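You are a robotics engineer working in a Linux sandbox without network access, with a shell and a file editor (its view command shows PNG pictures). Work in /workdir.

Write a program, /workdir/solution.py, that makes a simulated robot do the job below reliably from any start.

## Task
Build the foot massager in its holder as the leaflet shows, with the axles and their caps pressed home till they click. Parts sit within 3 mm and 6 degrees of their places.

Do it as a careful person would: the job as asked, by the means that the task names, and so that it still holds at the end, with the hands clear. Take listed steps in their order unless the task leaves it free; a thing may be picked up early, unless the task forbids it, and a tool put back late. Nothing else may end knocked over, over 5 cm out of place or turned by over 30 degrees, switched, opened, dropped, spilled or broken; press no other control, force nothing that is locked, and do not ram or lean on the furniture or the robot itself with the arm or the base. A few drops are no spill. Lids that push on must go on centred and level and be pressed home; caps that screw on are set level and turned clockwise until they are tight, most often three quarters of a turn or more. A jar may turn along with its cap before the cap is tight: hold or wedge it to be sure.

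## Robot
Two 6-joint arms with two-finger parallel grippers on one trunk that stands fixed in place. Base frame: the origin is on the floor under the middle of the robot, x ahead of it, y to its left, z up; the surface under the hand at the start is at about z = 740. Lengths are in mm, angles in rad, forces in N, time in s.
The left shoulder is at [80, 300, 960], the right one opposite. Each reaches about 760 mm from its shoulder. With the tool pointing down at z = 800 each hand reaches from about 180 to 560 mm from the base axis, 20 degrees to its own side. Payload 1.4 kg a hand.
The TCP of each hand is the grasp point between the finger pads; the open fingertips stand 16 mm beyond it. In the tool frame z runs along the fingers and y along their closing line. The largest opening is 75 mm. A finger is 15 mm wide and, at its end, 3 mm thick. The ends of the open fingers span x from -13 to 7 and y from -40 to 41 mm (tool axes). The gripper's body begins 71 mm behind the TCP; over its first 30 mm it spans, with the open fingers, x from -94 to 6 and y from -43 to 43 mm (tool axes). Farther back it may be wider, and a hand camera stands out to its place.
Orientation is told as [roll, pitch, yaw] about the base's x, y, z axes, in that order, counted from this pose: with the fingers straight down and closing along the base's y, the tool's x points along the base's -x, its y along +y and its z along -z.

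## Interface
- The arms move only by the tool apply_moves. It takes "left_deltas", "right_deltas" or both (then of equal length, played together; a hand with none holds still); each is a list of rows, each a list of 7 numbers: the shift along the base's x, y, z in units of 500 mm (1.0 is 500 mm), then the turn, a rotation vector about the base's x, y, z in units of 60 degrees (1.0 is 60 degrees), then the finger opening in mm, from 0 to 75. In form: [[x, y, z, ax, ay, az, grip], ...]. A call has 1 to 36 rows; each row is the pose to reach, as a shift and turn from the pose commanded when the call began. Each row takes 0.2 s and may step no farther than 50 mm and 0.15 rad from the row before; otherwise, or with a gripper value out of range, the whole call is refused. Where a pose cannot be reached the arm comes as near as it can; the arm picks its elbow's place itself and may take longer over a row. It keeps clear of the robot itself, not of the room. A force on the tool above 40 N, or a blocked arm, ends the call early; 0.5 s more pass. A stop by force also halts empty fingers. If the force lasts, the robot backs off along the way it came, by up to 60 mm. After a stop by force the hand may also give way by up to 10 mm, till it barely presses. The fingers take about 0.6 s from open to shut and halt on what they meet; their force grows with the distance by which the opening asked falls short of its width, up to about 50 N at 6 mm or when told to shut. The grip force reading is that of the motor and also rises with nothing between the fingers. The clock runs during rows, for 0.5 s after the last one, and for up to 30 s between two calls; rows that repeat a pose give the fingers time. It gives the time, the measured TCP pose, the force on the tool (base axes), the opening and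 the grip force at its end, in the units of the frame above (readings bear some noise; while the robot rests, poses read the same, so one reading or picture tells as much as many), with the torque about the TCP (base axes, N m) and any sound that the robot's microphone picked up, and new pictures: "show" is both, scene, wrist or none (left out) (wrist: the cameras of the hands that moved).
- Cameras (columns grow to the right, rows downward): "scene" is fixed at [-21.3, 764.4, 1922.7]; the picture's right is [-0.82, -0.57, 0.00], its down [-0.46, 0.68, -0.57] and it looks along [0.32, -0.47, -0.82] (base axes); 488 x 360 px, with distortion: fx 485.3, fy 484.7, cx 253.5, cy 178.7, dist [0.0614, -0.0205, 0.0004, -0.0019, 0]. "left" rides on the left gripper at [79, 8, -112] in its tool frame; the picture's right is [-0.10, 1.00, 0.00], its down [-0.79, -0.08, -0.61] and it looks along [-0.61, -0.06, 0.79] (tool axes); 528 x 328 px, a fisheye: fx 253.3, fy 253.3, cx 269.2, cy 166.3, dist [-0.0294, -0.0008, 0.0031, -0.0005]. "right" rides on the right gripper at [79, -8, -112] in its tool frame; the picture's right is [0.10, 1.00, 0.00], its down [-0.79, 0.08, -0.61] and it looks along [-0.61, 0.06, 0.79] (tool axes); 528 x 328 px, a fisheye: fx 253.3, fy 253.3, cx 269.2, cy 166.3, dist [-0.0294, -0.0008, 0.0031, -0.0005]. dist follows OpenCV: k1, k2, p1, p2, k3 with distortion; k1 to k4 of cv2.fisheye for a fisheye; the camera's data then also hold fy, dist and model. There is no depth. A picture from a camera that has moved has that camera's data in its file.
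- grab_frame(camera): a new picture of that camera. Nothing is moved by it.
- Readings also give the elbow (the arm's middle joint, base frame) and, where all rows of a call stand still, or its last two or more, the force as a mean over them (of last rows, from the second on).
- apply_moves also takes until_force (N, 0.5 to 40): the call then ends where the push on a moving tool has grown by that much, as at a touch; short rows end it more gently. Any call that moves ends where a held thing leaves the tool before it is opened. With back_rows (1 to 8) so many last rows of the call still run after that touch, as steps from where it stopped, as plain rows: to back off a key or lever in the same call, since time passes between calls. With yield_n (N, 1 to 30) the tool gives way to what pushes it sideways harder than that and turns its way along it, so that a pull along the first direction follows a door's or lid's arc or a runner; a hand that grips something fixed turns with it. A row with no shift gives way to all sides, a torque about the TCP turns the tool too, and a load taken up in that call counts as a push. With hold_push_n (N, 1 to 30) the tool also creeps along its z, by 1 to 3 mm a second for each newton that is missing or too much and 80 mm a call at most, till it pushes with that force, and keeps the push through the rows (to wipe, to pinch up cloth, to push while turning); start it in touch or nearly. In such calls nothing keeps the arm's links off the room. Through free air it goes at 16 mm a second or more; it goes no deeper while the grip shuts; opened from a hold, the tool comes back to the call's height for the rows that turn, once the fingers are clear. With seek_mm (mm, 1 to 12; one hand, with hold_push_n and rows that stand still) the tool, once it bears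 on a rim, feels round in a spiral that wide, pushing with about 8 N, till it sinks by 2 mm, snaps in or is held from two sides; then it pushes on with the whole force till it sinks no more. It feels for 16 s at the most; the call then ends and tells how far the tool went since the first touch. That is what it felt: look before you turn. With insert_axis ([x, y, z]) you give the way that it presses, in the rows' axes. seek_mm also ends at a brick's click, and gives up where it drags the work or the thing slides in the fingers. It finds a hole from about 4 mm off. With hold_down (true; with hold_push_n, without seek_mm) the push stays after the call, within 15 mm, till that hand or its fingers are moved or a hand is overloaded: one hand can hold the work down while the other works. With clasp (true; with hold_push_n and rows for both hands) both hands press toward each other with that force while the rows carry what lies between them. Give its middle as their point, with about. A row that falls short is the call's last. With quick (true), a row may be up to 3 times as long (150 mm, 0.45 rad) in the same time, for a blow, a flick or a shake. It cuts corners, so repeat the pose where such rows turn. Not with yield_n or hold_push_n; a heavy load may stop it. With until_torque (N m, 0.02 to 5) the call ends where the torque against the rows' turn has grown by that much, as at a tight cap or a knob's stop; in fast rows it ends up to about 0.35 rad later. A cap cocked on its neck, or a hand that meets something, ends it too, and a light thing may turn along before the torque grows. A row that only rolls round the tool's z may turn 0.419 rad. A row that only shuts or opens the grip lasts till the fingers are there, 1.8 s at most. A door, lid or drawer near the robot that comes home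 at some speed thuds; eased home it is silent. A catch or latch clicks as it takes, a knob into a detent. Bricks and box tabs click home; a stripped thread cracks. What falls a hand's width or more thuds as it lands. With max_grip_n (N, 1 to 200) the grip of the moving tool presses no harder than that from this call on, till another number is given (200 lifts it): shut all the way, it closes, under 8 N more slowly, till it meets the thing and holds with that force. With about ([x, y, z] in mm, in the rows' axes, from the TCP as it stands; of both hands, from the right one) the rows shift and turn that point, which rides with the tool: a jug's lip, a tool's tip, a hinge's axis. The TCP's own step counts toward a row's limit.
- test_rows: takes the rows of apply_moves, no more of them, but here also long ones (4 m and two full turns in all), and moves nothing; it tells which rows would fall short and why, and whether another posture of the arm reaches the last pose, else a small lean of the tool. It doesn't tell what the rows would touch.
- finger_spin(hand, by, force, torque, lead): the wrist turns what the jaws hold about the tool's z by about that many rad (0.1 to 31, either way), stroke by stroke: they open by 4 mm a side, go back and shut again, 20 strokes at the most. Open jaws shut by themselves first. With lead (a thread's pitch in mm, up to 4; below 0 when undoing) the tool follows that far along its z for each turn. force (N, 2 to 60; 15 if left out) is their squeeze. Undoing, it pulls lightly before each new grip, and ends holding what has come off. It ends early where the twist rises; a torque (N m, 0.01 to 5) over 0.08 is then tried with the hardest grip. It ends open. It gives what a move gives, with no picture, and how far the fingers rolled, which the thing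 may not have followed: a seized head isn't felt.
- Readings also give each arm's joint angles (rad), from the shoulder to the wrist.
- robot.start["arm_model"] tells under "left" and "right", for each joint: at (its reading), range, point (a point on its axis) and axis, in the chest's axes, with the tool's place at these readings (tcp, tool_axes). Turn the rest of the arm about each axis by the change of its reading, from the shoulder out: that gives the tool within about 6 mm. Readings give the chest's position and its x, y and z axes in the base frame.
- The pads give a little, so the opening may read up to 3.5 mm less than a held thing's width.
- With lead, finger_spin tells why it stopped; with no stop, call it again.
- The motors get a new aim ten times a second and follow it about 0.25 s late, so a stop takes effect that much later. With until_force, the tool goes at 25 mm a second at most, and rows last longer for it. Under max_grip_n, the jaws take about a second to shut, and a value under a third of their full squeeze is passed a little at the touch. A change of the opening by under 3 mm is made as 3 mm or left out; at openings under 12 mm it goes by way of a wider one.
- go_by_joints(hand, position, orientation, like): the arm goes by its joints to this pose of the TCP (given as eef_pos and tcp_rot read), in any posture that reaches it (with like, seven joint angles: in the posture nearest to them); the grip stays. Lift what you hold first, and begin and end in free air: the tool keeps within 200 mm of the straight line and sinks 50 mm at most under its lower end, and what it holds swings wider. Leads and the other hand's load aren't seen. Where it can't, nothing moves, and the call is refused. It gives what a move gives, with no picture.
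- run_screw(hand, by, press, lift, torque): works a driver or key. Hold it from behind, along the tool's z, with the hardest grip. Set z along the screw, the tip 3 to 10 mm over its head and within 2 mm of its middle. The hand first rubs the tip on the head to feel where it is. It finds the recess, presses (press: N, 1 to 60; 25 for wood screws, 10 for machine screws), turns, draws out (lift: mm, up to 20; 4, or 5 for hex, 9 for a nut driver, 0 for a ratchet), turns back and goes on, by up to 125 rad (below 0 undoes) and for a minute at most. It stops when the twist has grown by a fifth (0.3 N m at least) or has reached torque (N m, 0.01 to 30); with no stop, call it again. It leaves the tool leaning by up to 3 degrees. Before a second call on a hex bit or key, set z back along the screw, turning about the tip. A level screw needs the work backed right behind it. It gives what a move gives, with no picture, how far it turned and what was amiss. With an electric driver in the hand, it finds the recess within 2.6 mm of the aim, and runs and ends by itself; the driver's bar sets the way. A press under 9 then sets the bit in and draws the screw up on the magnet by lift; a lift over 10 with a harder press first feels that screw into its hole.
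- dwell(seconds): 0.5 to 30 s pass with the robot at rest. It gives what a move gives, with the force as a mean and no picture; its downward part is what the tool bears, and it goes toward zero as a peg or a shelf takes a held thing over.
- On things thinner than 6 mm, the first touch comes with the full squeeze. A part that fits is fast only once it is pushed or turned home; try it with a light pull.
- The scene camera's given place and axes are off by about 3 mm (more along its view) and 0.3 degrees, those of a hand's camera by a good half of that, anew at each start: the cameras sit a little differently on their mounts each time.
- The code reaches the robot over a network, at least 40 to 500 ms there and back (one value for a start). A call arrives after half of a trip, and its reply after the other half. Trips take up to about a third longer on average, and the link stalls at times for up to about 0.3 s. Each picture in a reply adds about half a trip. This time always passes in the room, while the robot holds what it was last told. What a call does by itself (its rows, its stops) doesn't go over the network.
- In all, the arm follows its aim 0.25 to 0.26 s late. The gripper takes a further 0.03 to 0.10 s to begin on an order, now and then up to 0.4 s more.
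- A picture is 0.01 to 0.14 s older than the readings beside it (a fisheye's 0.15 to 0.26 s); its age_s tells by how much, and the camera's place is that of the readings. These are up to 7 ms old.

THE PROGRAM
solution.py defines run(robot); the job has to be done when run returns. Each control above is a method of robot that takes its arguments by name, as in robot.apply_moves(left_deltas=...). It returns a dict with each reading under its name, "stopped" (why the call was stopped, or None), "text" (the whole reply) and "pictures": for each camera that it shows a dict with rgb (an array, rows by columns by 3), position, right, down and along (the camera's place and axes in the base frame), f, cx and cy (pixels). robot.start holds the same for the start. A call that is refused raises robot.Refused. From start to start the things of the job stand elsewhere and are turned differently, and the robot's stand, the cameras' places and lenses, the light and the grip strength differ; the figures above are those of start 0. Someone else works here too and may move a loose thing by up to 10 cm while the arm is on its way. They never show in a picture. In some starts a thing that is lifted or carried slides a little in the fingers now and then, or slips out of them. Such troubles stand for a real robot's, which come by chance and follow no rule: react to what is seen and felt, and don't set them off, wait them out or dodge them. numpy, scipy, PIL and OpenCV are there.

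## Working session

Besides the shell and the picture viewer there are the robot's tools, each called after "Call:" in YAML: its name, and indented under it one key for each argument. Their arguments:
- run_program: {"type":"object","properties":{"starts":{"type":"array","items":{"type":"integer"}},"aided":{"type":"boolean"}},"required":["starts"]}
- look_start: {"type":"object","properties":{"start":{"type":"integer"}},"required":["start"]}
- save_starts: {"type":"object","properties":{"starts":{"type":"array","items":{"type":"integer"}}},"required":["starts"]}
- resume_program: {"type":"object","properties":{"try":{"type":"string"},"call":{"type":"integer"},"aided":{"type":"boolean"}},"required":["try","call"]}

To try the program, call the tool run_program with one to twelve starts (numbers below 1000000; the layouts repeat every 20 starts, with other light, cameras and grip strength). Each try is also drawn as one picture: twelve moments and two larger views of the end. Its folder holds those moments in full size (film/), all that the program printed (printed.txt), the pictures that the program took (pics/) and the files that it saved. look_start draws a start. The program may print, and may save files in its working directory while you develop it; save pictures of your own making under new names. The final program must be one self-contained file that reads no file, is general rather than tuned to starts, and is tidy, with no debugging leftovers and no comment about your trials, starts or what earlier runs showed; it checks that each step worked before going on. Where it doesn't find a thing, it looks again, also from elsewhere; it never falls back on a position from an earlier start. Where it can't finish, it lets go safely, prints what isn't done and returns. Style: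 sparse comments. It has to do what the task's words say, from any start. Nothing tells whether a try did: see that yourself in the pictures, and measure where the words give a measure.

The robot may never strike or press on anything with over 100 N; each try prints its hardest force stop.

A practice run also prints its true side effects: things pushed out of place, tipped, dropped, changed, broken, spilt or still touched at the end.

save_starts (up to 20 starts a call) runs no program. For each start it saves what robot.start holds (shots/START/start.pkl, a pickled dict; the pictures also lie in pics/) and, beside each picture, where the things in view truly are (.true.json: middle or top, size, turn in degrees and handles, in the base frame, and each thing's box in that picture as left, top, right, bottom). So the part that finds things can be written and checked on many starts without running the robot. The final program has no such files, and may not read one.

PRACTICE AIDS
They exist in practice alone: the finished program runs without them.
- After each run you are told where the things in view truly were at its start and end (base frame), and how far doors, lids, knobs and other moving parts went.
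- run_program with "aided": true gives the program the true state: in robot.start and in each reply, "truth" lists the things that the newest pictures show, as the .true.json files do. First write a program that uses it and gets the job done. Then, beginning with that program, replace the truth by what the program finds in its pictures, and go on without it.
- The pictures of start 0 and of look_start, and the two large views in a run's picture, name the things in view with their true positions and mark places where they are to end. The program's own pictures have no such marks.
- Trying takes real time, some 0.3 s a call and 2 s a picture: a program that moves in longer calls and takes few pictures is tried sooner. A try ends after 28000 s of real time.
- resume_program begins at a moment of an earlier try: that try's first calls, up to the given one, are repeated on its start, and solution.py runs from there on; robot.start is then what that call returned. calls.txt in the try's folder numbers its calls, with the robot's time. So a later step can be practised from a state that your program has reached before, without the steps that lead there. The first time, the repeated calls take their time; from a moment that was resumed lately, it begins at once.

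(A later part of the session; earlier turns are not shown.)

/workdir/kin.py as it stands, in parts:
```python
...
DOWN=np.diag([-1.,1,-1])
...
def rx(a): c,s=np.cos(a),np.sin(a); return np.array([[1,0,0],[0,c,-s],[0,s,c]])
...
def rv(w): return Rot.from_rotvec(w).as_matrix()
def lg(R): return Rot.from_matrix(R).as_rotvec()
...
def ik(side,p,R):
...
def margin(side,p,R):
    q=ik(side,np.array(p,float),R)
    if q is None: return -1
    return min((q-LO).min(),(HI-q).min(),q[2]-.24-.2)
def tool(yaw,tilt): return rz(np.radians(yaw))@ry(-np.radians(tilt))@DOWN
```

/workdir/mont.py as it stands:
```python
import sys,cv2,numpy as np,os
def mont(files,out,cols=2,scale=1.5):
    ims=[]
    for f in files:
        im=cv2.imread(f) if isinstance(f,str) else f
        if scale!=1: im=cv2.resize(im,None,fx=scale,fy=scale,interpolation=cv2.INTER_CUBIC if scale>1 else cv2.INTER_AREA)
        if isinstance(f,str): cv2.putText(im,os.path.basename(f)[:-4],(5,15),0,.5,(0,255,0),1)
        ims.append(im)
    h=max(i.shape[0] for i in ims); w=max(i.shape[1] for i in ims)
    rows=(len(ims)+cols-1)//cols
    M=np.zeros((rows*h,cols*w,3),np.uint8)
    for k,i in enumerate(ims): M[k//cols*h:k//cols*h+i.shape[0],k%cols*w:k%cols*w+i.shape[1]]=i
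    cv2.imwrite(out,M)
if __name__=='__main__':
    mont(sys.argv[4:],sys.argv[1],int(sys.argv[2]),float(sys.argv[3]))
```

View /workdir/v/a.png

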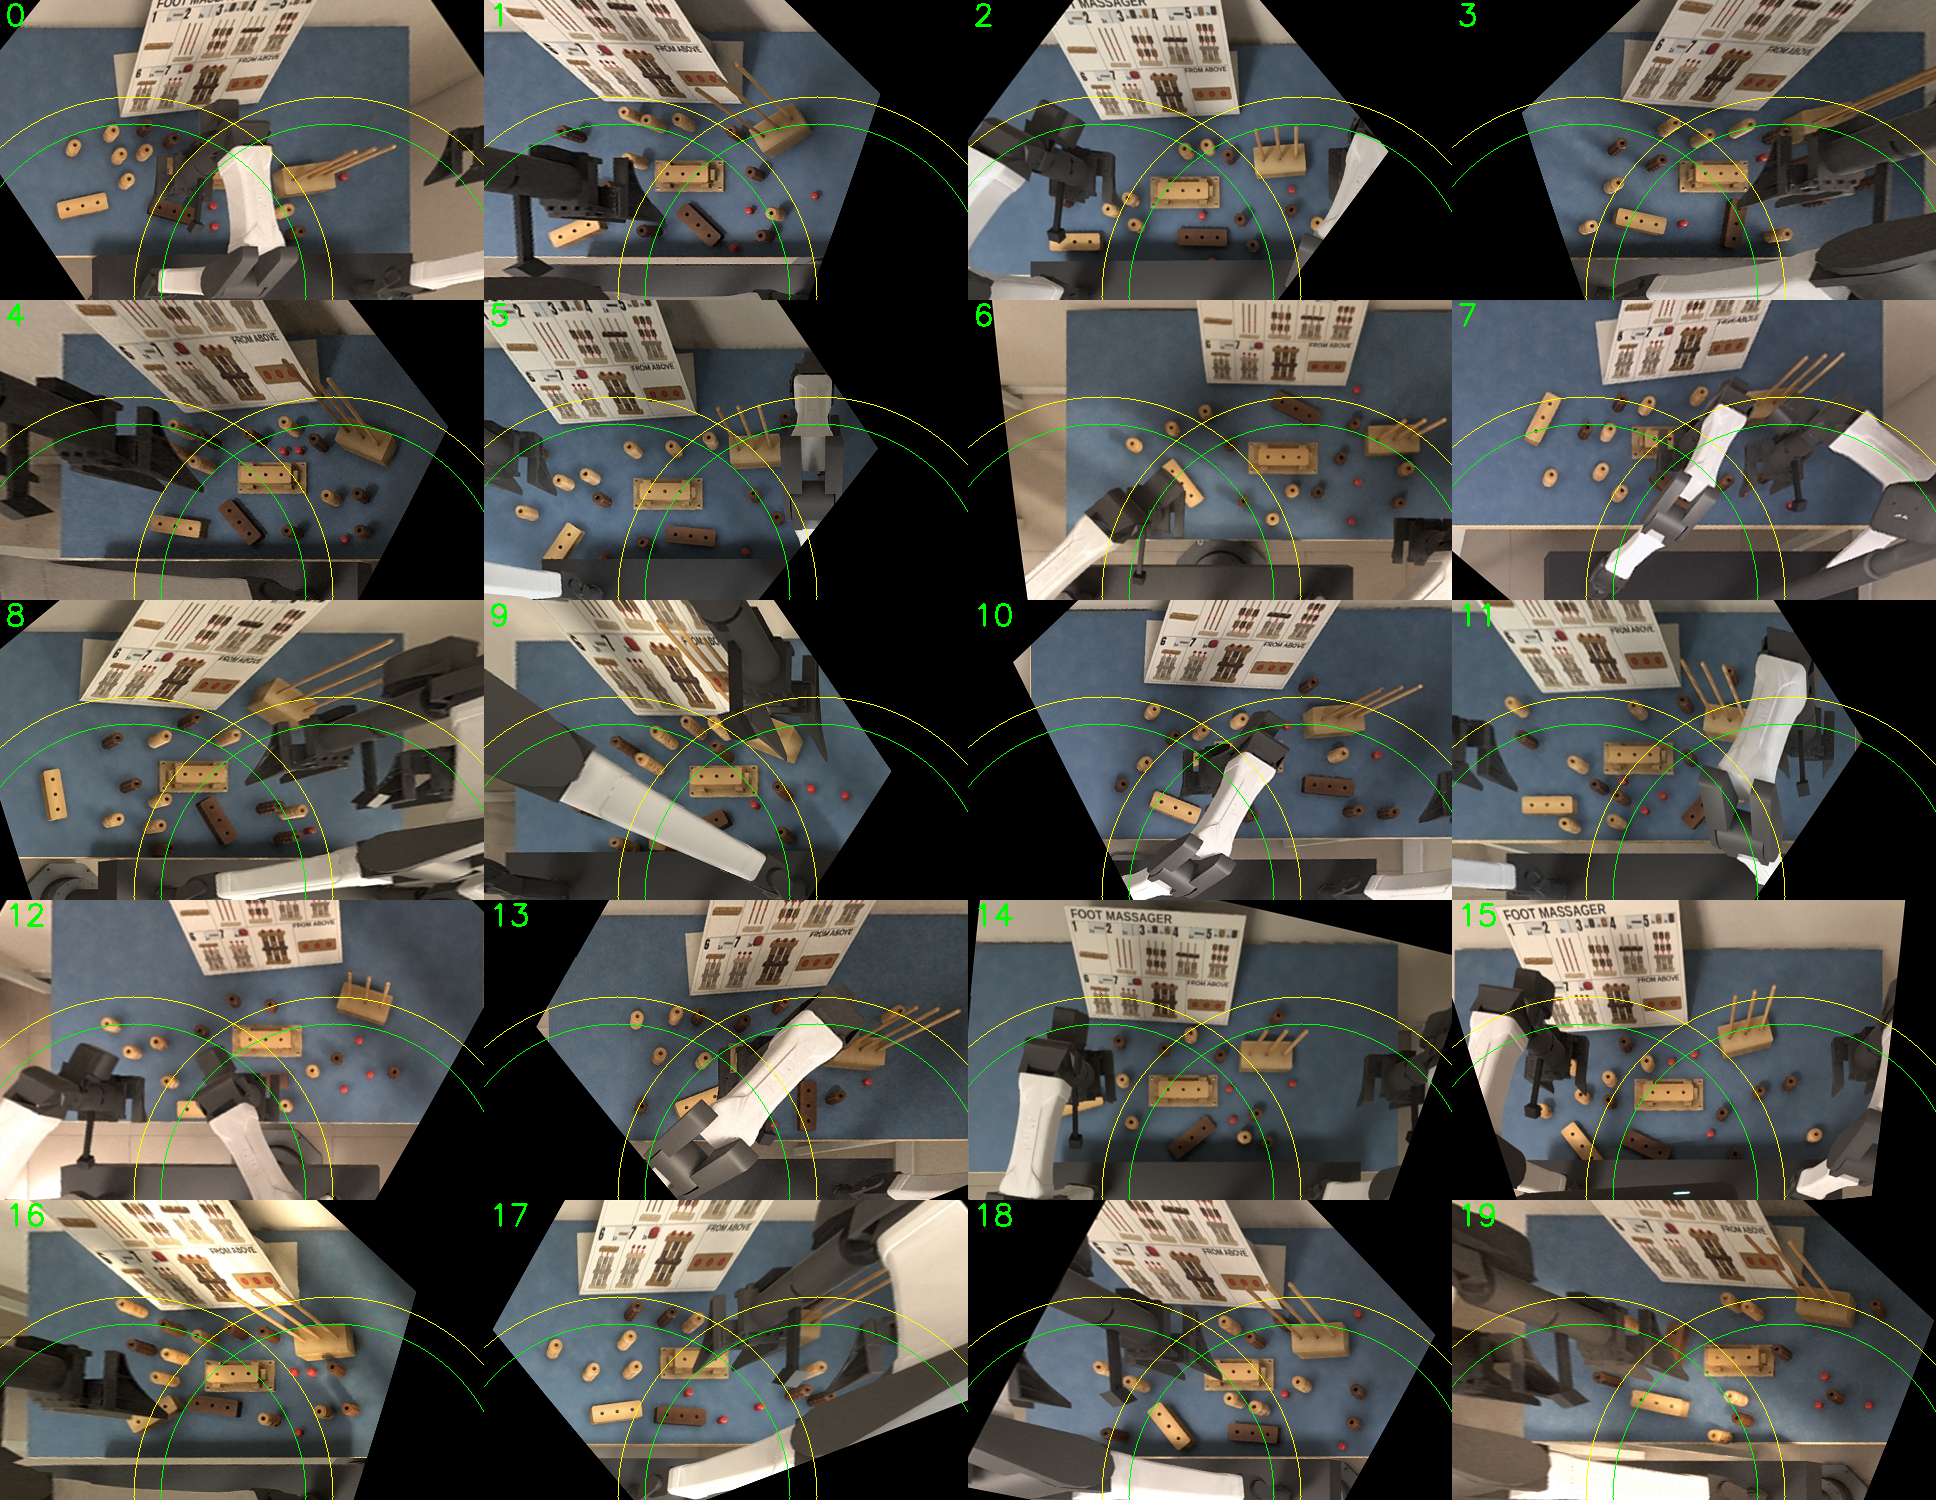

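```bash
cd /workdir; cat > probe_base.py <<'E'
import pickle
class Arm:
    def __init__(s,robot,side,log):
        s.r=robot; s.side=side; s.log=log
        s.p=np.array(robot.start[side+'_eef_pos']); s.R=Rot.from_euler('xyz',robot.start[side+'_tcp_rot']).as_matrix()@DOWN; s.g=75
    def ok(s,p,R):
        w=lg(R@s.R.T)
        return all(margin(s.side,s.p+(p-s.p)*k,rv(w*k)@s.R)>.05 for k in np.linspace(.1,1,10))
    def go(s,p,R=None,g=None,step=30,hold=2,**kw):
        p=np.array(p,float)
        if R is None: R=s.R
        if g is not None: s.g=g
        d=p-s.p; w=lg(R@s.R.T)
        n=int(min(34,max(1,np.ceil(np.linalg.norm(d)/step),np.ceil(np.linalg.norm(w)/.12))))
        rows=[list(d*k/n/500)+list(w*k/n/np.radians(60))+[s.g] for k in range(1,n+1)]
        rows+= [rows[-1]]*hold
        o=s.r.apply_moves(**{s.side+'_deltas':rows},**kw)
        s.p=p; s.R=R
        s.log.append(dict(side=s.side,p=p,R=R,g=s.g,o=o))
        if o['stopped'] or 'out of reach' in o['text']: print('!!',p,o['stopped'],[l for l in o['text'].split('\n') if 'reach' in l])
        return o
E
cat kin.py probe_base.py > solution.py; cat >> solution.py <<'E'
def run(robot):
    log=[]; rng=np.random.default_rng(1)
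    L=Arm(robot,'left',log); R=Arm(robot,'right',log)
    R.go([250,-480,1000],tool(-20,15),g=0)
    L.go([288,174,1000],tool(0,10),g=0)
    for A,sy in ((L,1),(R,-1)):
        n=0
        while n<28:
            p=np.array([rng.uniform(260,420),sy*rng.uniform(-50,330),rng.uniform(880,1020)])
            if sy<0 and p[1]<0 and p[0]>290: p[0]=rng.uniform(230,290)
            if sy>0 and p[1]<20: continue
            if sy<0 and p[0]>290: p[0]=290
            az=np.degrees(np.arctan2(p[1]-300*sy,p[0]-60))
            Rt=tool(az+rng.uniform(-50,50),rng.uniform(-10,40))@rx(rng.uniform(-.2,.2))
            if not A.ok(p,Rt): continue
            if (p+Rt@[79,0,-112])[0]<190: continue
            A.go(p,Rt,show='wrist'); n+=1
            for k in range(2):
                p2=p+rng.normal(0,4*(k+1),3)
                if A.ok(p2,Rt): A.go(p2,Rt)
        if sy>0: L.go([300,300,980],tool(0,10)); L.go([250,480,1000],tool(20,15))
    pickle.dump((robot.start,log),open('log.pkl','wb'))
E
```

```text
(no output)
```

Call:
run_program:
  starts: [2,22]
  aided: true

```text
start 2: the program ran to its end; ended at 292 s after 170 calls; force stops 0; side effects: none; picture: runs/004_start2/film.png
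truly, at the start (base frame, mm): ribbed roller middle [277.0, 190.0, 761.0], turned 111.0 degrees; knobbed roller middle [214.0, -158.0, 761.0], turned -95.0 degrees; ribbed roller middle [509.0, -26.0, 761.0], turned -156.0 degrees; knobbed roller middle [317.0, -273.0, 761.0], turned -161.0 degrees; ribbed roller middle [323.0, 265.0, 761.0], turned -100.0 degrees; knobbed roller middle [291.0, -122.0, 761.0], turned -23.0 degrees; middle rail middle [242.0, -3.0, 747.0], turned -91.0 degrees; knobbed roller middle [393.0, -406.0, 761.0], turned -62.0 degrees; ribbed roller middle [498.0, 39.0, 761.0], turned -167.0 degrees; knobbed roller middle [480.0, -89.0, 761.0], turned -10.0 degrees; ribbed roller middle [278.0, -350.0, 761.0], turned -133.0 degrees; knobbed roller middle [353.0, 404.0, 761.0], turned 93.0 degrees; ribbed roller middle [355.0, 207.0, 761.0], turned -2.0 degrees; end board middle [230.0, 378.0, 749.0], turned -90.0 degrees; wooden axle middle [462.0, -192.0, 860.0], turned -85.0 degrees; wooden axle middle [466.0, -240.0, 860.0], turned -85.0 degrees
truly, at the end (base frame, mm): ribbed roller middle [277.0, 190.0, 761.0], turned 111.0 degrees; knobbed roller middle [214.0, -158.0, 761.0], turned -95.0 degrees; ribbed roller middle [509.0, -26.0, 761.0], turned -156.0 degrees; knobbed roller middle [317.0, -273.0, 761.0], turned -161.0 degrees; ribbed roller middle [323.0, 265.0, 761.0], turned -100.0 degrees; knobbed roller middle [291.0, -122.0, 761.0], turned -23.0 degrees; middle rail middle [242.0, -3.0, 747.0], turned -91.0 degrees; knobbed roller middle [393.0, -406.0, 761.0], turned -62.0 degrees; ribbed roller middle [498.0, 39.0, 761.0], turned -167.0 degrees; knobbed roller middle [480.0, -89.0, 761.0], turned -10.0 degrees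; ribbed roller middle [278.0, -350.0, 761.0], turned -133.0 degrees; knobbed roller middle [353.0, 404.0, 761.0], turned 93.0 degrees; ribbed roller middle [355.0, 207.0, 761.0], turned -2.0 degrees; end board middle [230.0, 378.0, 749.0], turned -90.0 degrees; wooden axle middle [462.0, -192.0, 860.0], turned -85.0 degrees; wooden axle middle [466.0, -240.0, 860.0], turned -85.0 degrees

start 22: the program ran to its end; ended at 330 s after 170 calls; force stops 0; side effects: none; picture: runs/004_start22/film.png
truly, at the start (base frame, mm): ribbed roller middle [277.0, 190.0, 761.0], turned 111.0 degrees; knobbed roller middle [214.0, -158.0, 761.0], turned -95.0 degrees; ribbed roller middle [509.0, -26.0, 761.0], turned -156.0 degrees; knobbed roller middle [317.0, -273.0, 761.0], turned -161.0 degrees; ribbed roller middle [323.0, 265.0, 761.0], turned -100.0 degrees; knobbed roller middle [291.0, -122.0, 761.0], turned -23.0 degrees; middle rail middle [242.0, -3.0, 747.0], turned -91.0 degrees; knobbed roller middle [393.0, -406.0, 761.0], turned -62.0 degrees; ribbed roller middle [498.0, 39.0, 761.0], turned -167.0 degrees; knobbed roller middle [480.0, -89.0, 761.0], turned -10.0 degrees; ribbed roller middle [278.0, -350.0, 761.0], turned -133.0 degrees; knobbed roller middle [353.0, 404.0, 761.0], turned 93.0 degrees; ribbed roller middle [355.0, 207.0, 761.0], turned -2.0 degrees; end board middle [230.0, 378.0, 749.0], turned -90.0 degrees; wooden axle middle [462.0, -192.0, 860.0], turned -85.0 degrees; wooden axle middle [466.0, -240.0, 860.0], turned -85.0 degrees
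truly, at the end (base frame, mm): ribbed roller middle [277.0, 190.0, 761.0], turned 111.0 degrees; knobbed roller middle [214.0, -158.0, 761.0], turned -95.0 degrees; ribbed roller middle [509.0, -26.0, 761.0], turned -156.0 degrees; knobbed roller middle [317.0, -273.0, 761.0], turned -161.0 degrees; ribbed roller middle [323.0, 265.0, 761.0], turned -100.0 degrees; knobbed roller middle [291.0, -122.0, 761.0], turned -23.0 degrees; middle rail middle [242.0, -3.0, 747.0], turned -91.0 degrees; knobbed roller middle [393.0, -406.0, 761.0], turned -62.0 degrees; ribbed roller middle [498.0, 39.0, 761.0], turned -167.0 degrees; knobbed roller middle [480.0, -89.0, 761.0], turned -10.0 degrees; ribbed roller middle [278.0, -350.0, 761.0], turned -133.0 degrees; knobbed roller middle [353.0, 404.0, 761.0], turned 93.0 degrees; ribbed roller middle [355.0, 207.0, 761.0], turned -2.0 degrees; end board middle [230.0, 378.0, 749.0], turned -90.0 degrees; wooden axle middle [462.0, -192.0, 860.0], turned -85.0 degrees; wooden axle middle [466.0, -240.0, 860.0], turned -85.0 degrees
```

```bash
cd /workdir; df -h . | tail -1; ls runs/004_start2 | head; cat > an1.py <<'E'
from kin import *
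import pickle,sys
np.set_printoptions(precision=3,suppress=True,linewidth=200)
for run in ('004_start2','004_start22'):
  st,log=pickle.load(open(f'runs/{run}/log.pkl','rb'))
  for side in ('left','right'):
    L=[l for l in log if l['side']==side]
    qc=np.array([ik(side,l['p'],l['R']) for l in L])
    qm=np.array([ik(side,np.array(l['o'][side+'_eef_pos']),Rot.from_euler('xyz',l['o'][side+'_tcp_rot']).as_matrix()@DOWN) for l in L])
    qj=np.array([np.delete(l['o'][side+'_joint angles'],2) for l in L])
    e=(qm-qc)*1000; dq=np.diff(qc,axis=0)*1000; dm=np.diff(qm,axis=0)*1000
    print(run,side,'ik vs read',np.abs(qm-qj).max(0))
    for j in range(6):
        up=dq[:,j]>100; dn=dq[:,j]<-100
        print('  j',j,'up %.1f+-%.1f dn %.1f+-%.1f'%(e[1:][up,j].mean(),e[1:][up,j].std(),e[1:][dn,j].mean(),e[1:][dn,j].std()))
    if run=='004_start2' and side=='left':
        for i in range(1,22): print(dq[i-1].round().astype(int),dm[i-1].round().astype(int),e[i].round().astype(int),L[i]['o'][side+'_force'])
E
python3 an1.py; python3 mont.py v/a.png 3 1 $(ls runs/004_start2/pics/*left.png | sed -n '2,7p') $(ls runs/004_start22/pics/*right.png | sed -n '2,7p')
```

```text
/dev/vda        252G  1.5G   80G   2% /
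calls.txt
film
film.png
log.pkl
pics
printed.txt
solution.py
004_start2 left ik vs read [0.003 0.002 0.002 0.003 0.002 0.002]
  j 0 up -6.4+-4.0 dn 4.8+-3.5
  j 1 up -15.8+-5.6 dn 11.5+-18.9
  j 2 up -16.5+-7.8 dn 19.4+-7.3
  j 3 up -18.0+-4.4 dn 26.0+-5.6
  j 4 up -15.4+-3.8 dn 16.3+-1.9
  j 5 up -18.3+-5.3 dn 18.6+-4.1
[-571  195  197 -289    8  257] [-564  167  196 -291   15  250] [  3 -13 -16  21  -4 -19] [-0.4, -0.2, 1.7]
[-8 -9  4  4  0 -8] [-5  1  0  0 -1  1] [  6  -3 -20  17  -5 -10] [1.0, -0.6, 1.0]
[  8  13 -27  15   0   8] [ 3  0 -1  1  2  2] [  0 -15   6   3  -3 -17] [-3.4, 0.2, 0.7]
[ 323   28  -80  161  -47 -777] [ 318   24  -60  135  -33 -744] [ -5 -19  26 -22  11  16] [-4.1, 1.0, -0.6]
[  6 -10  12  -2   0   6] [ 0 -1  1  3  0  1] [-10 -10  15 -17  11  12] [-2.6, 0.5, -1.3]
[-37 -13 -17  29   2 -37] [-23   0 -11  26  -1 -34] [  3   3  20 -20   9  14] [-2.4, -0.3, -2.0]
[ 142   40 -386   79 -238 -707] [ 133   20 -390   85 -232 -702] [ -5 -17  16 -14  14  19] [-4.5, 2.0, -2.4]
[ -2   0  20 -19   0  -2] [ 2 -1  1 -1  0 -1] [ -1 -17  -3   4  14  20] [-0.2, 0.1, 1.6]
[  9 -23  38 -17   2   9] [ 5 -2 29 -3  0  2] [ -6   4 -13  19  13  12] [1.5, -0.6, 1.8]
[  28 -207  326 -272 -220   92] [  28 -181  319 -267 -215   62] [ -6  30 -20  24  17 -18] [4.4, -0.7, 2.0]
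[  9   8 -19   8   3   9] [10  0  0  0  0 10] [ -5  22  -1  16  14 -17] [1.5, -0.5, -0.3]
[-26 -29  72 -33  -9 -27] [-12 -20  55 -27  -6  -2] [  9  31 -18  22  17   8] [3.6, -2.2, 1.7]
[-347  144   54  -95  107  134] [-350  104   49  -95   78  115] [  6 -10 -23  22 -12 -11] [-0.1, 0.1, 2.5]
[ -3 -29  11  18  -1  -3] [-2 -2 16 -2 -1 -1] [  7  17 -19   2 -12  -9] [3.6, 0.1, 1.4]
[ 24  13 -19  -2   6  25] [10  0 -1  2  5 21] [ -7   4  -1   6 -13 -13] [0.3, 1.3, -0.5]
[ 22  58  36 229 140 948] [ 31  41  13 213 143 940] [  2 -14 -24 -11 -10 -21] [-0.6, -0.5, 2.4]
[  1 -12   6   6   0   1] [-1  0 11  4 -1  1] [  0  -2 -19 -12 -11 -20] [0.8, 0.7, 0.9]
[-25  23 -27   9   2 -25] [-19   7  -1   2   0  -1] [  6 -17   7 -19 -12   4] [-1.8, -0.4, 0.7]
[  840  -121   -13  -253   -41 -1043] [  822  -110    -4  -206   -31 -1039] [-12  -6  16  28  -3   8] [-1.2, 2.1, -1.1]
[ 12 -16  28 -13   4  11] [ 16  -3   2 -13   1   0] [-8  8 -9 29 -6 -3] [1.1, 0.2, 0.6]
[-27  34 -67  39  -9 -26] [-16   6 -42   0  -1  -7] [  3 -20  16 -11   2  16] [-3.4, 1.8, -1.1]
004_start2 right ik vs read [0.003 0.002 0.003 0.003 0.002 0.002]
  j 0 up -5.2+-4.4 dn 6.3+-4.9
  j 1 up -19.2+-5.2 dn 13.9+-12.2
  j 2 up -10.3+-6.9 dn 19.6+-6.3
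  j 3 up -24.5+-4.1 dn 18.4+-6.2
  j 4 up -19.8+-2.6 dn 21.7+-2.3
  j 5 up -14.0+-5.1 dn 15.2+-3.2
004_start22 left ik vs read [0.002 0.003 0.003 0.004 0.002 0.002]
  j 0 up -4.6+-1.8 dn 5.4+-2.5
  j 1 up -19.0+-2.7 dn 13.4+-15.2
  j 2 up -13.7+-3.8 dn 21.4+-3.1
  j 3 up -19.8+-2.9 dn 21.4+-3.8
  j 4 up -14.6+-2.9 dn 14.7+-2.0
  j 5 up -16.2+-2.8 dn 17.9+-2.8
004_start22 right ik vs read [0.002 0.003 0.003 0.002 0.003 0.003]
  j 0 up -5.5+-2.4 dn 6.2+-2.8
  j 1 up -21.9+-4.7 dn 14.1+-12.4
  j 2 up -10.8+-6.8 dn 24.1+-3.2
  j 3 up -22.8+-2.8 dn 17.4+-4.6
  j 4 up -20.3+-2.5 dn 21.1+-2.5
  j 5 up -14.3+-4.6 dn 15.3+-3.9
```

View /workdir/v/a.png

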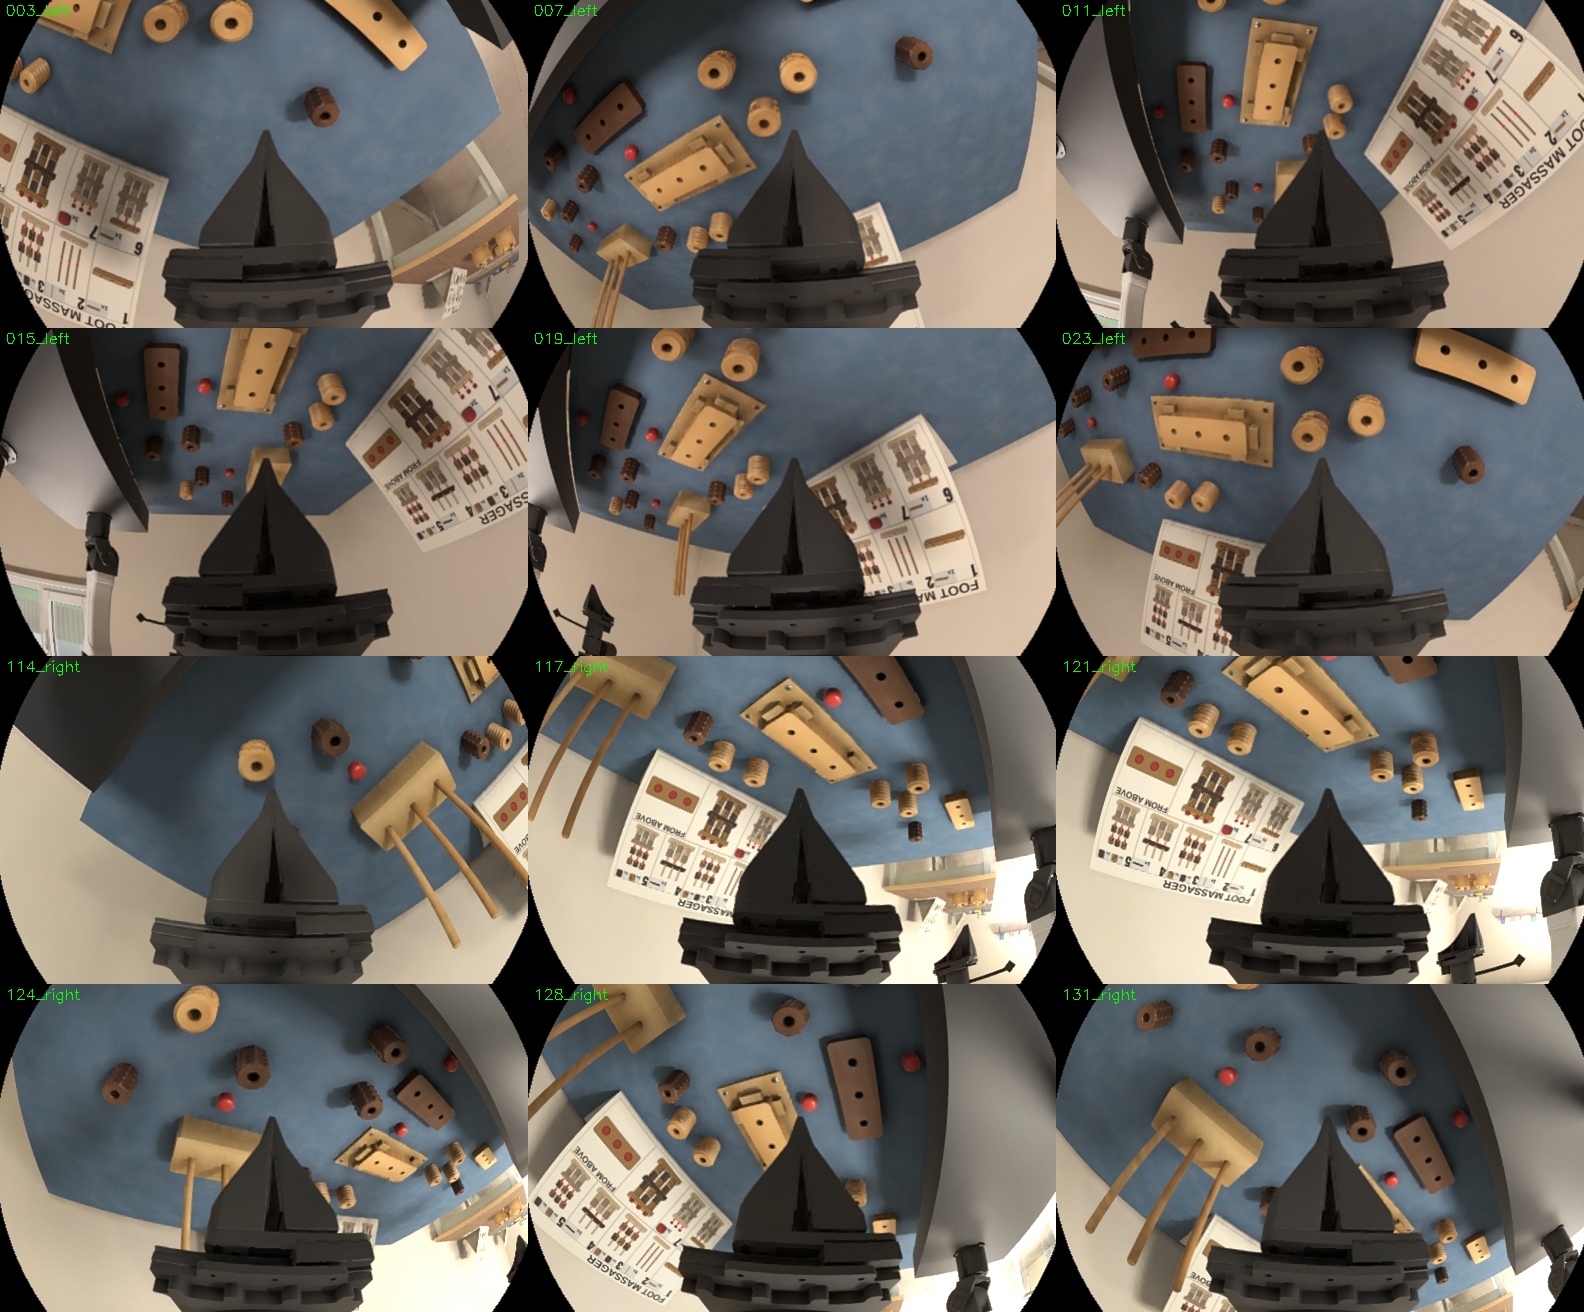

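```bash
cd /workdir; cat kin.py probe_base.py > solution.py; cat >> solution.py <<'E'
def run(robot):
    log=[]
    L=Arm(robot,'left',log); R=Arm(robot,'right',log)
    R.go([260,-330,950],tool(0,10))
    R.go([260,-330,850],tool(0,10),show='wrist')
    R.go([290,-280,815],tool(0,0),show='wrist')
    R.go([290,-280,815],tool(0,25),show='wrist')
    R.go([340,-290,815],tool(20,0),show='wrist')
    R.go([350,-270,800],tool(0,20),show='wrist')
    R.go([330,-300,860],tool(20,30),show='wrist')
    R.go([320,-300,920],tool(20,30),show='wrist')
    R.go([320,-300,1000],tool(20,20),show='wrist')
    R.go([250,-100,1000],tool(45,20),show='wrist')
    R.go([280,-50,900],tool(45,20),show='wrist')
    R.go([360,10,820],tool(45,10),show='wrist')
    R.go([400,50,820],tool(10,0),show='wrist')
    R.go([360,30,820],tool(90,20),show='wrist')
    R.go([360,-60,900],tool(0,0))
    L.go([330,80,880],tool(-80,45),show='both')
    R.go([360,-60,900],tool(0,0),g=36)
    L.go([330,80,880],tool(-80,45),show='both')
    L.go([330,110,880],tool(-80,45))
    R.go([330,-60,900],tool(90,0),g=75)
    L.go([330,110,880],tool(-80,45),show='both')
    R.go([330,-60,900],tool(90,0),g=36)
    L.go([330,110,880],tool(-80,45),show='both')
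    R.go([300,-250,1000],tool(0,15),g=75)
    L.go([320,200,850],tool(-30,20),show='wrist')
    L.go([330,190,812],tool(-30,25),show='wrist')
    L.go([400,100,830],tool(-30,10),show='wrist')
    L.go([260,380,820],tool(0,0),show='wrist')
    pickle.dump((robot.start,log),open('log.pkl','wb'))
E
```

```text
(no output)
```

Call:
run_program:
  starts: [2]
  aided: true

```text
start 2: the program ran to its end; ended at 62 s after 28 calls; force stops 0; side effects: none; picture: runs/005_start2/film.png
truly, at the start (base frame, mm): ribbed roller middle [277.0, 190.0, 761.0], turned 111.0 degrees; knobbed roller middle [214.0, -158.0, 761.0], turned -95.0 degrees; ribbed roller middle [509.0, -26.0, 761.0], turned -156.0 degrees; knobbed roller middle [317.0, -273.0, 761.0], turned -161.0 degrees; ribbed roller middle [323.0, 265.0, 761.0], turned -100.0 degrees; knobbed roller middle [291.0, -122.0, 761.0], turned -23.0 degrees; middle rail middle [242.0, -3.0, 747.0], turned -91.0 degrees; knobbed roller middle [393.0, -406.0, 761.0], turned -62.0 degrees; ribbed roller middle [498.0, 39.0, 761.0], turned -167.0 degrees; knobbed roller middle [480.0, -89.0, 761.0], turned -10.0 degrees; ribbed roller middle [278.0, -350.0, 761.0], turned -133.0 degrees; knobbed roller middle [353.0, 404.0, 761.0], turned 93.0 degrees; ribbed roller middle [355.0, 207.0, 761.0], turned -2.0 degrees; end board middle [230.0, 378.0, 749.0], turned -90.0 degrees; wooden axle middle [462.0, -192.0, 860.0], turned -85.0 degrees; wooden axle middle [466.0, -240.0, 860.0], turned -85.0 degrees
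truly, at the end (base frame, mm): ribbed roller middle [277.0, 190.0, 761.0], turned 111.0 degrees; knobbed roller middle [214.0, -158.0, 761.0], turned -95.0 degrees; ribbed roller middle [509.0, -26.0, 761.0], turned -156.0 degrees; knobbed roller middle [317.0, -273.0, 761.0], turned -161.0 degrees; ribbed roller middle [323.0, 265.0, 761.0], turned -100.0 degrees; knobbed roller middle [291.0, -122.0, 761.0], turned -23.0 degrees; middle rail middle [242.0, -3.0, 747.0], turned -91.0 degrees; knobbed roller middle [393.0, -406.0, 761.0], turned -62.0 degrees; ribbed roller middle [498.0, 39.0, 761.0], turned -167.0 degrees; knobbed roller middle [480.0, -89.0, 761.0], turned -10.0 degrees; ribbed roller middle [278.0, -350.0, 761.0], turned -133.0 degrees; knobbed roller middle [353.0, 404.0, 761.0], turned 93.0 degrees; ribbed roller middle [355.0, 207.0, 761.0], turned -2.0 degrees; end board middle [230.0, 378.0, 749.0], turned -90.0 degrees; wooden axle middle [462.0, -192.0, 860.0], turned -85.0 degrees; wooden axle middle [464.0, -240.0, 860.0], turned -86.0 degrees
```

```bash
cd /workdir; cat runs/005_start2/printed.txt; ls runs/005_start2/pics/*.png | xargs -n1 basename | tr '\n' ' '; python3 mont.py v/a.png 3 1.2 $(ls runs/005_start2/pics/*right.png | sed -n '3,13p' | grep -v -e 008 -e 009 ) $(ls runs/005_start2/pics/*left.png | sed -n '2,12p')
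```

```text
000_left.png 000_right.png 000_scene.png 002_right.png 003_right.png 005_right.png 006_right.png 007_right.png 009_right.png 010_right.png 011_right.png 013_right.png 014_right.png 015_right.png 017_right.png 018_right.png 021_left.png 021_scene.png 023_left.png 023_scene.png 027_left.png 027_scene.png 029_left.png 029_scene.png 031_left.png 033_left.png 034_left.png 035_left.png 
```

View /workdir/v/a.png

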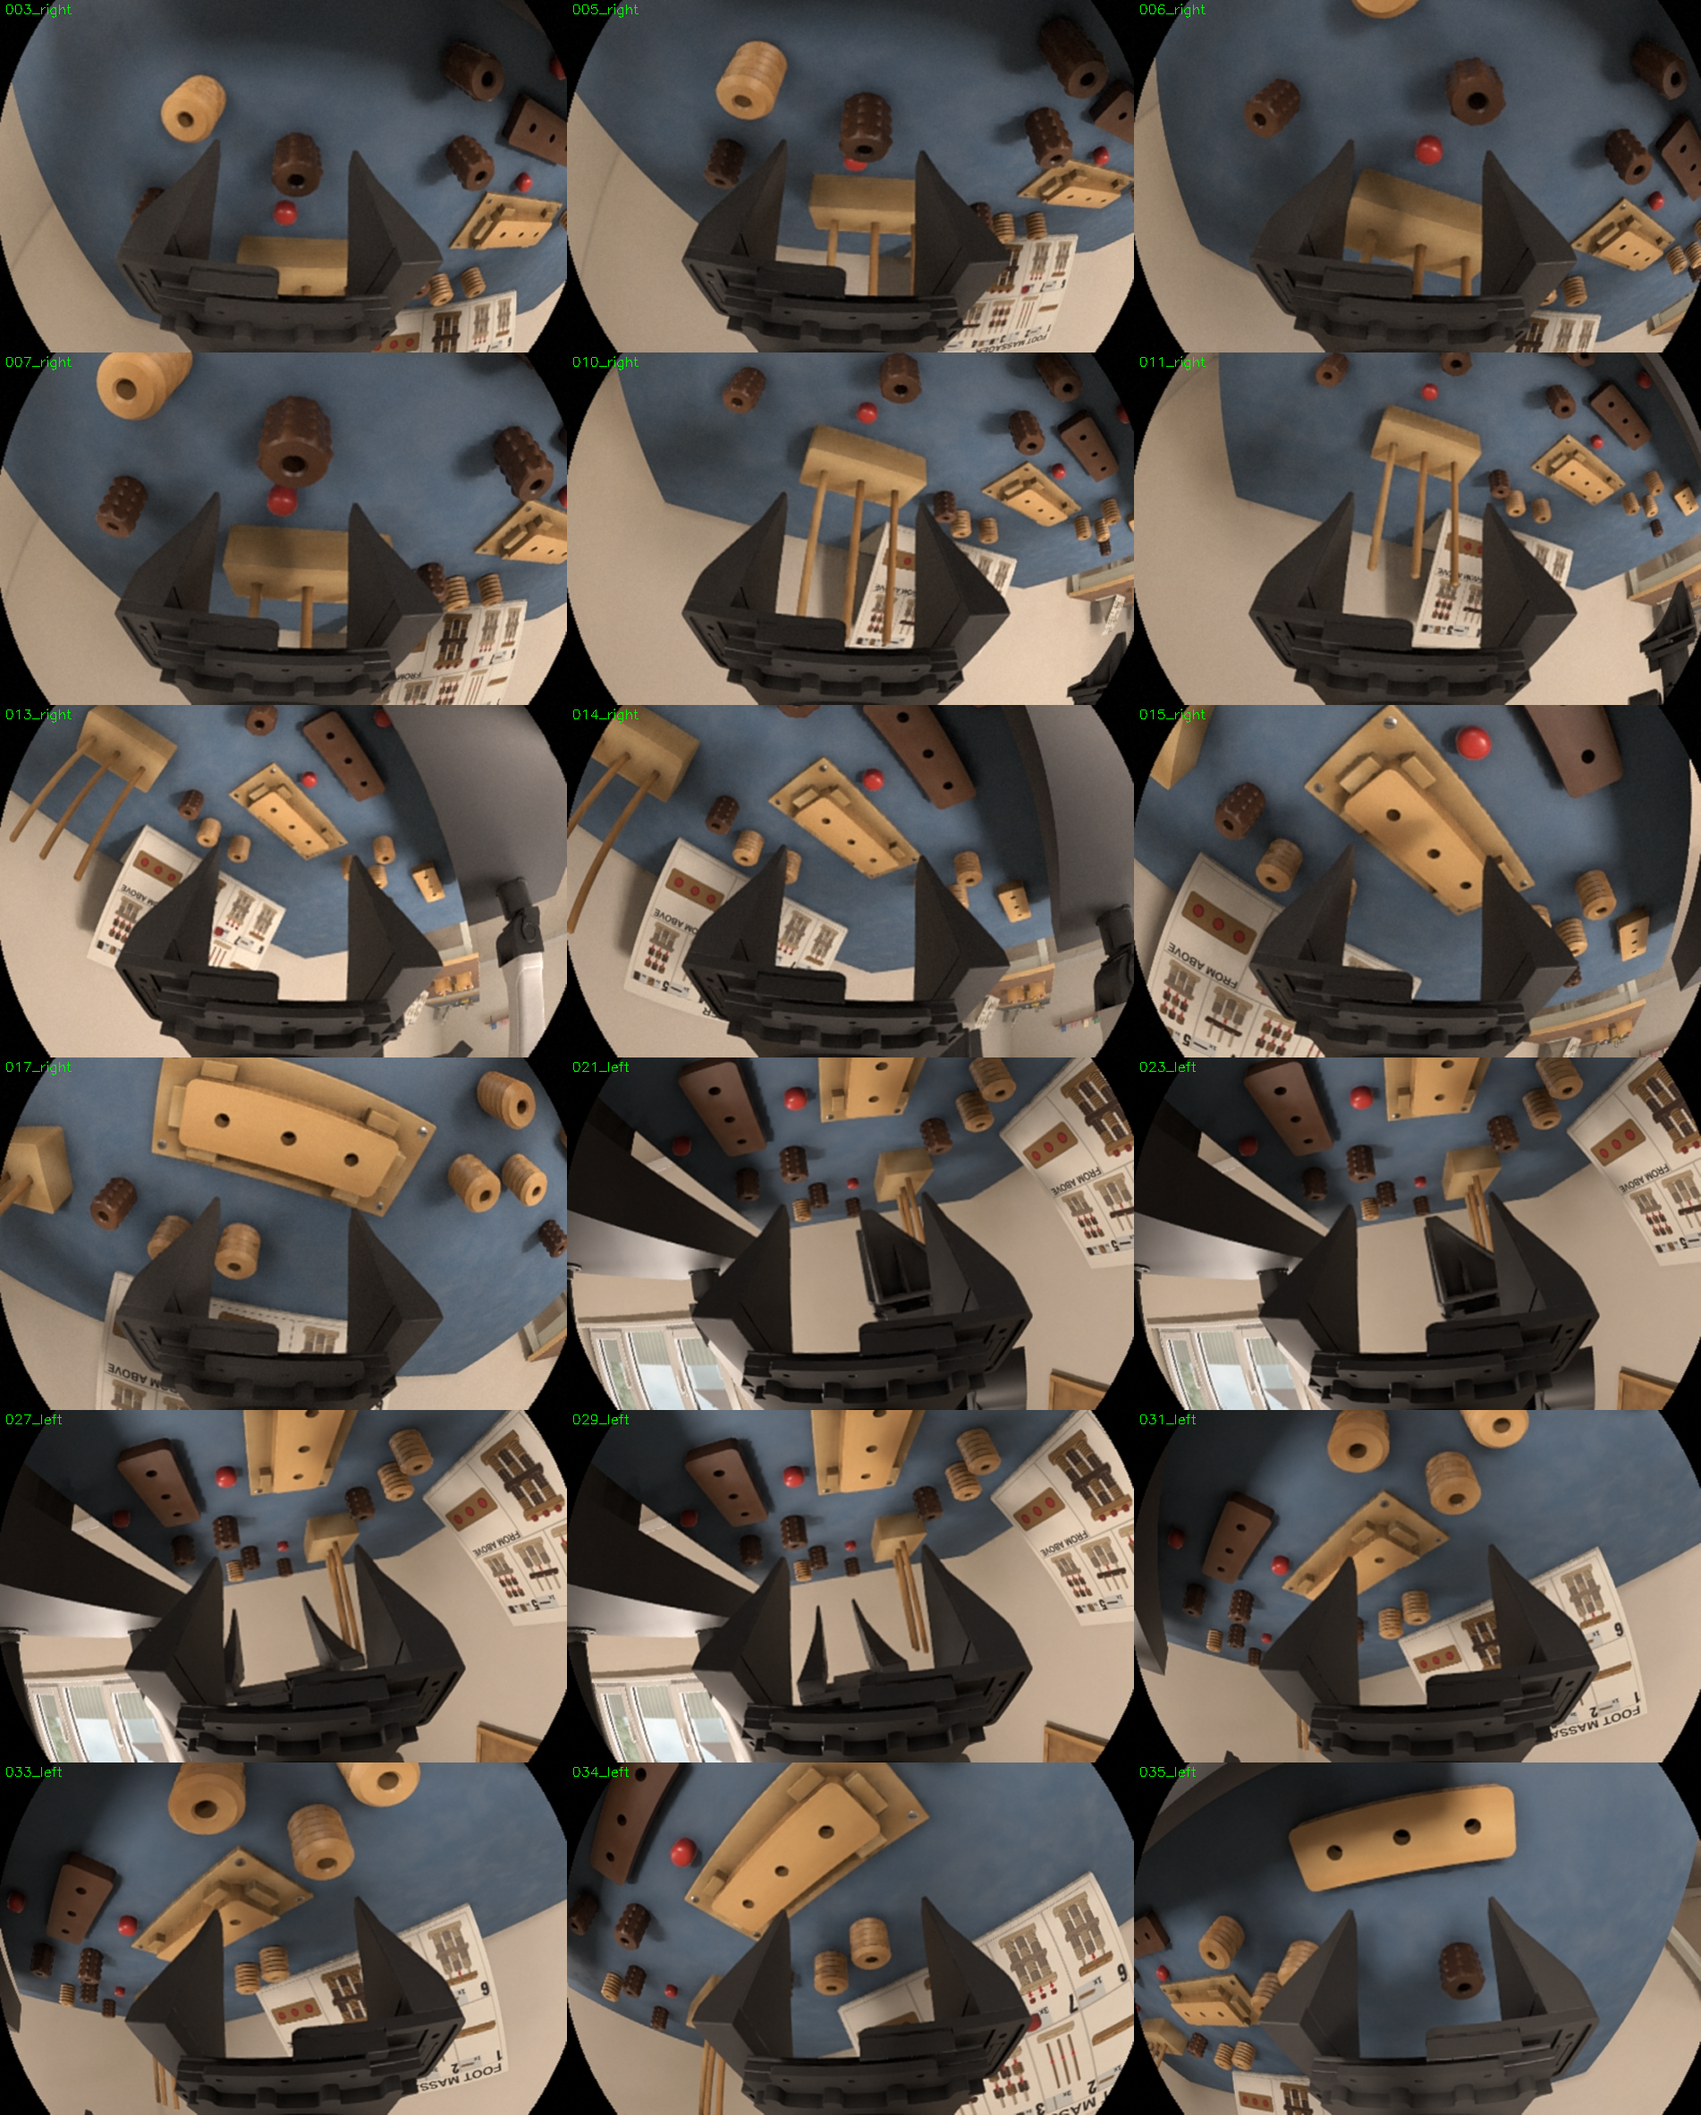

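```bash
cd /workdir; python3 -c "
import cv2,numpy as np
from mont import mont
P='runs/005_start2/pics/'
def c(f,x,y,r=50): return cv2.resize(cv2.imread(P+f+'.png')[max(0,y-r):max(0,y-r)+2*r,max(0,x-r):max(0,x-r)+2*r][::-1,::-1],(400,400),interpolation=cv2.INTER_CUBIC)
mont([c('007_right',272,95,60),c('005_right',172,75),c('033_left',298,78),c('033_left',245,30,60),c('015_right',305,40,40),c('035_left',250,65,40),c('017_right',250,70,70),c('010_right',280,125,70),c('011_right',260,200,50),c('005_right',280,120),c('027_left',375,60),c('029_left',260,230,70)],'v/a.png',4,1)
a=[cv2.imread(f'shots/{s}/pics/000_scene.png') for s in (4,17,16,1)]
"
```

```text
(no output)
```

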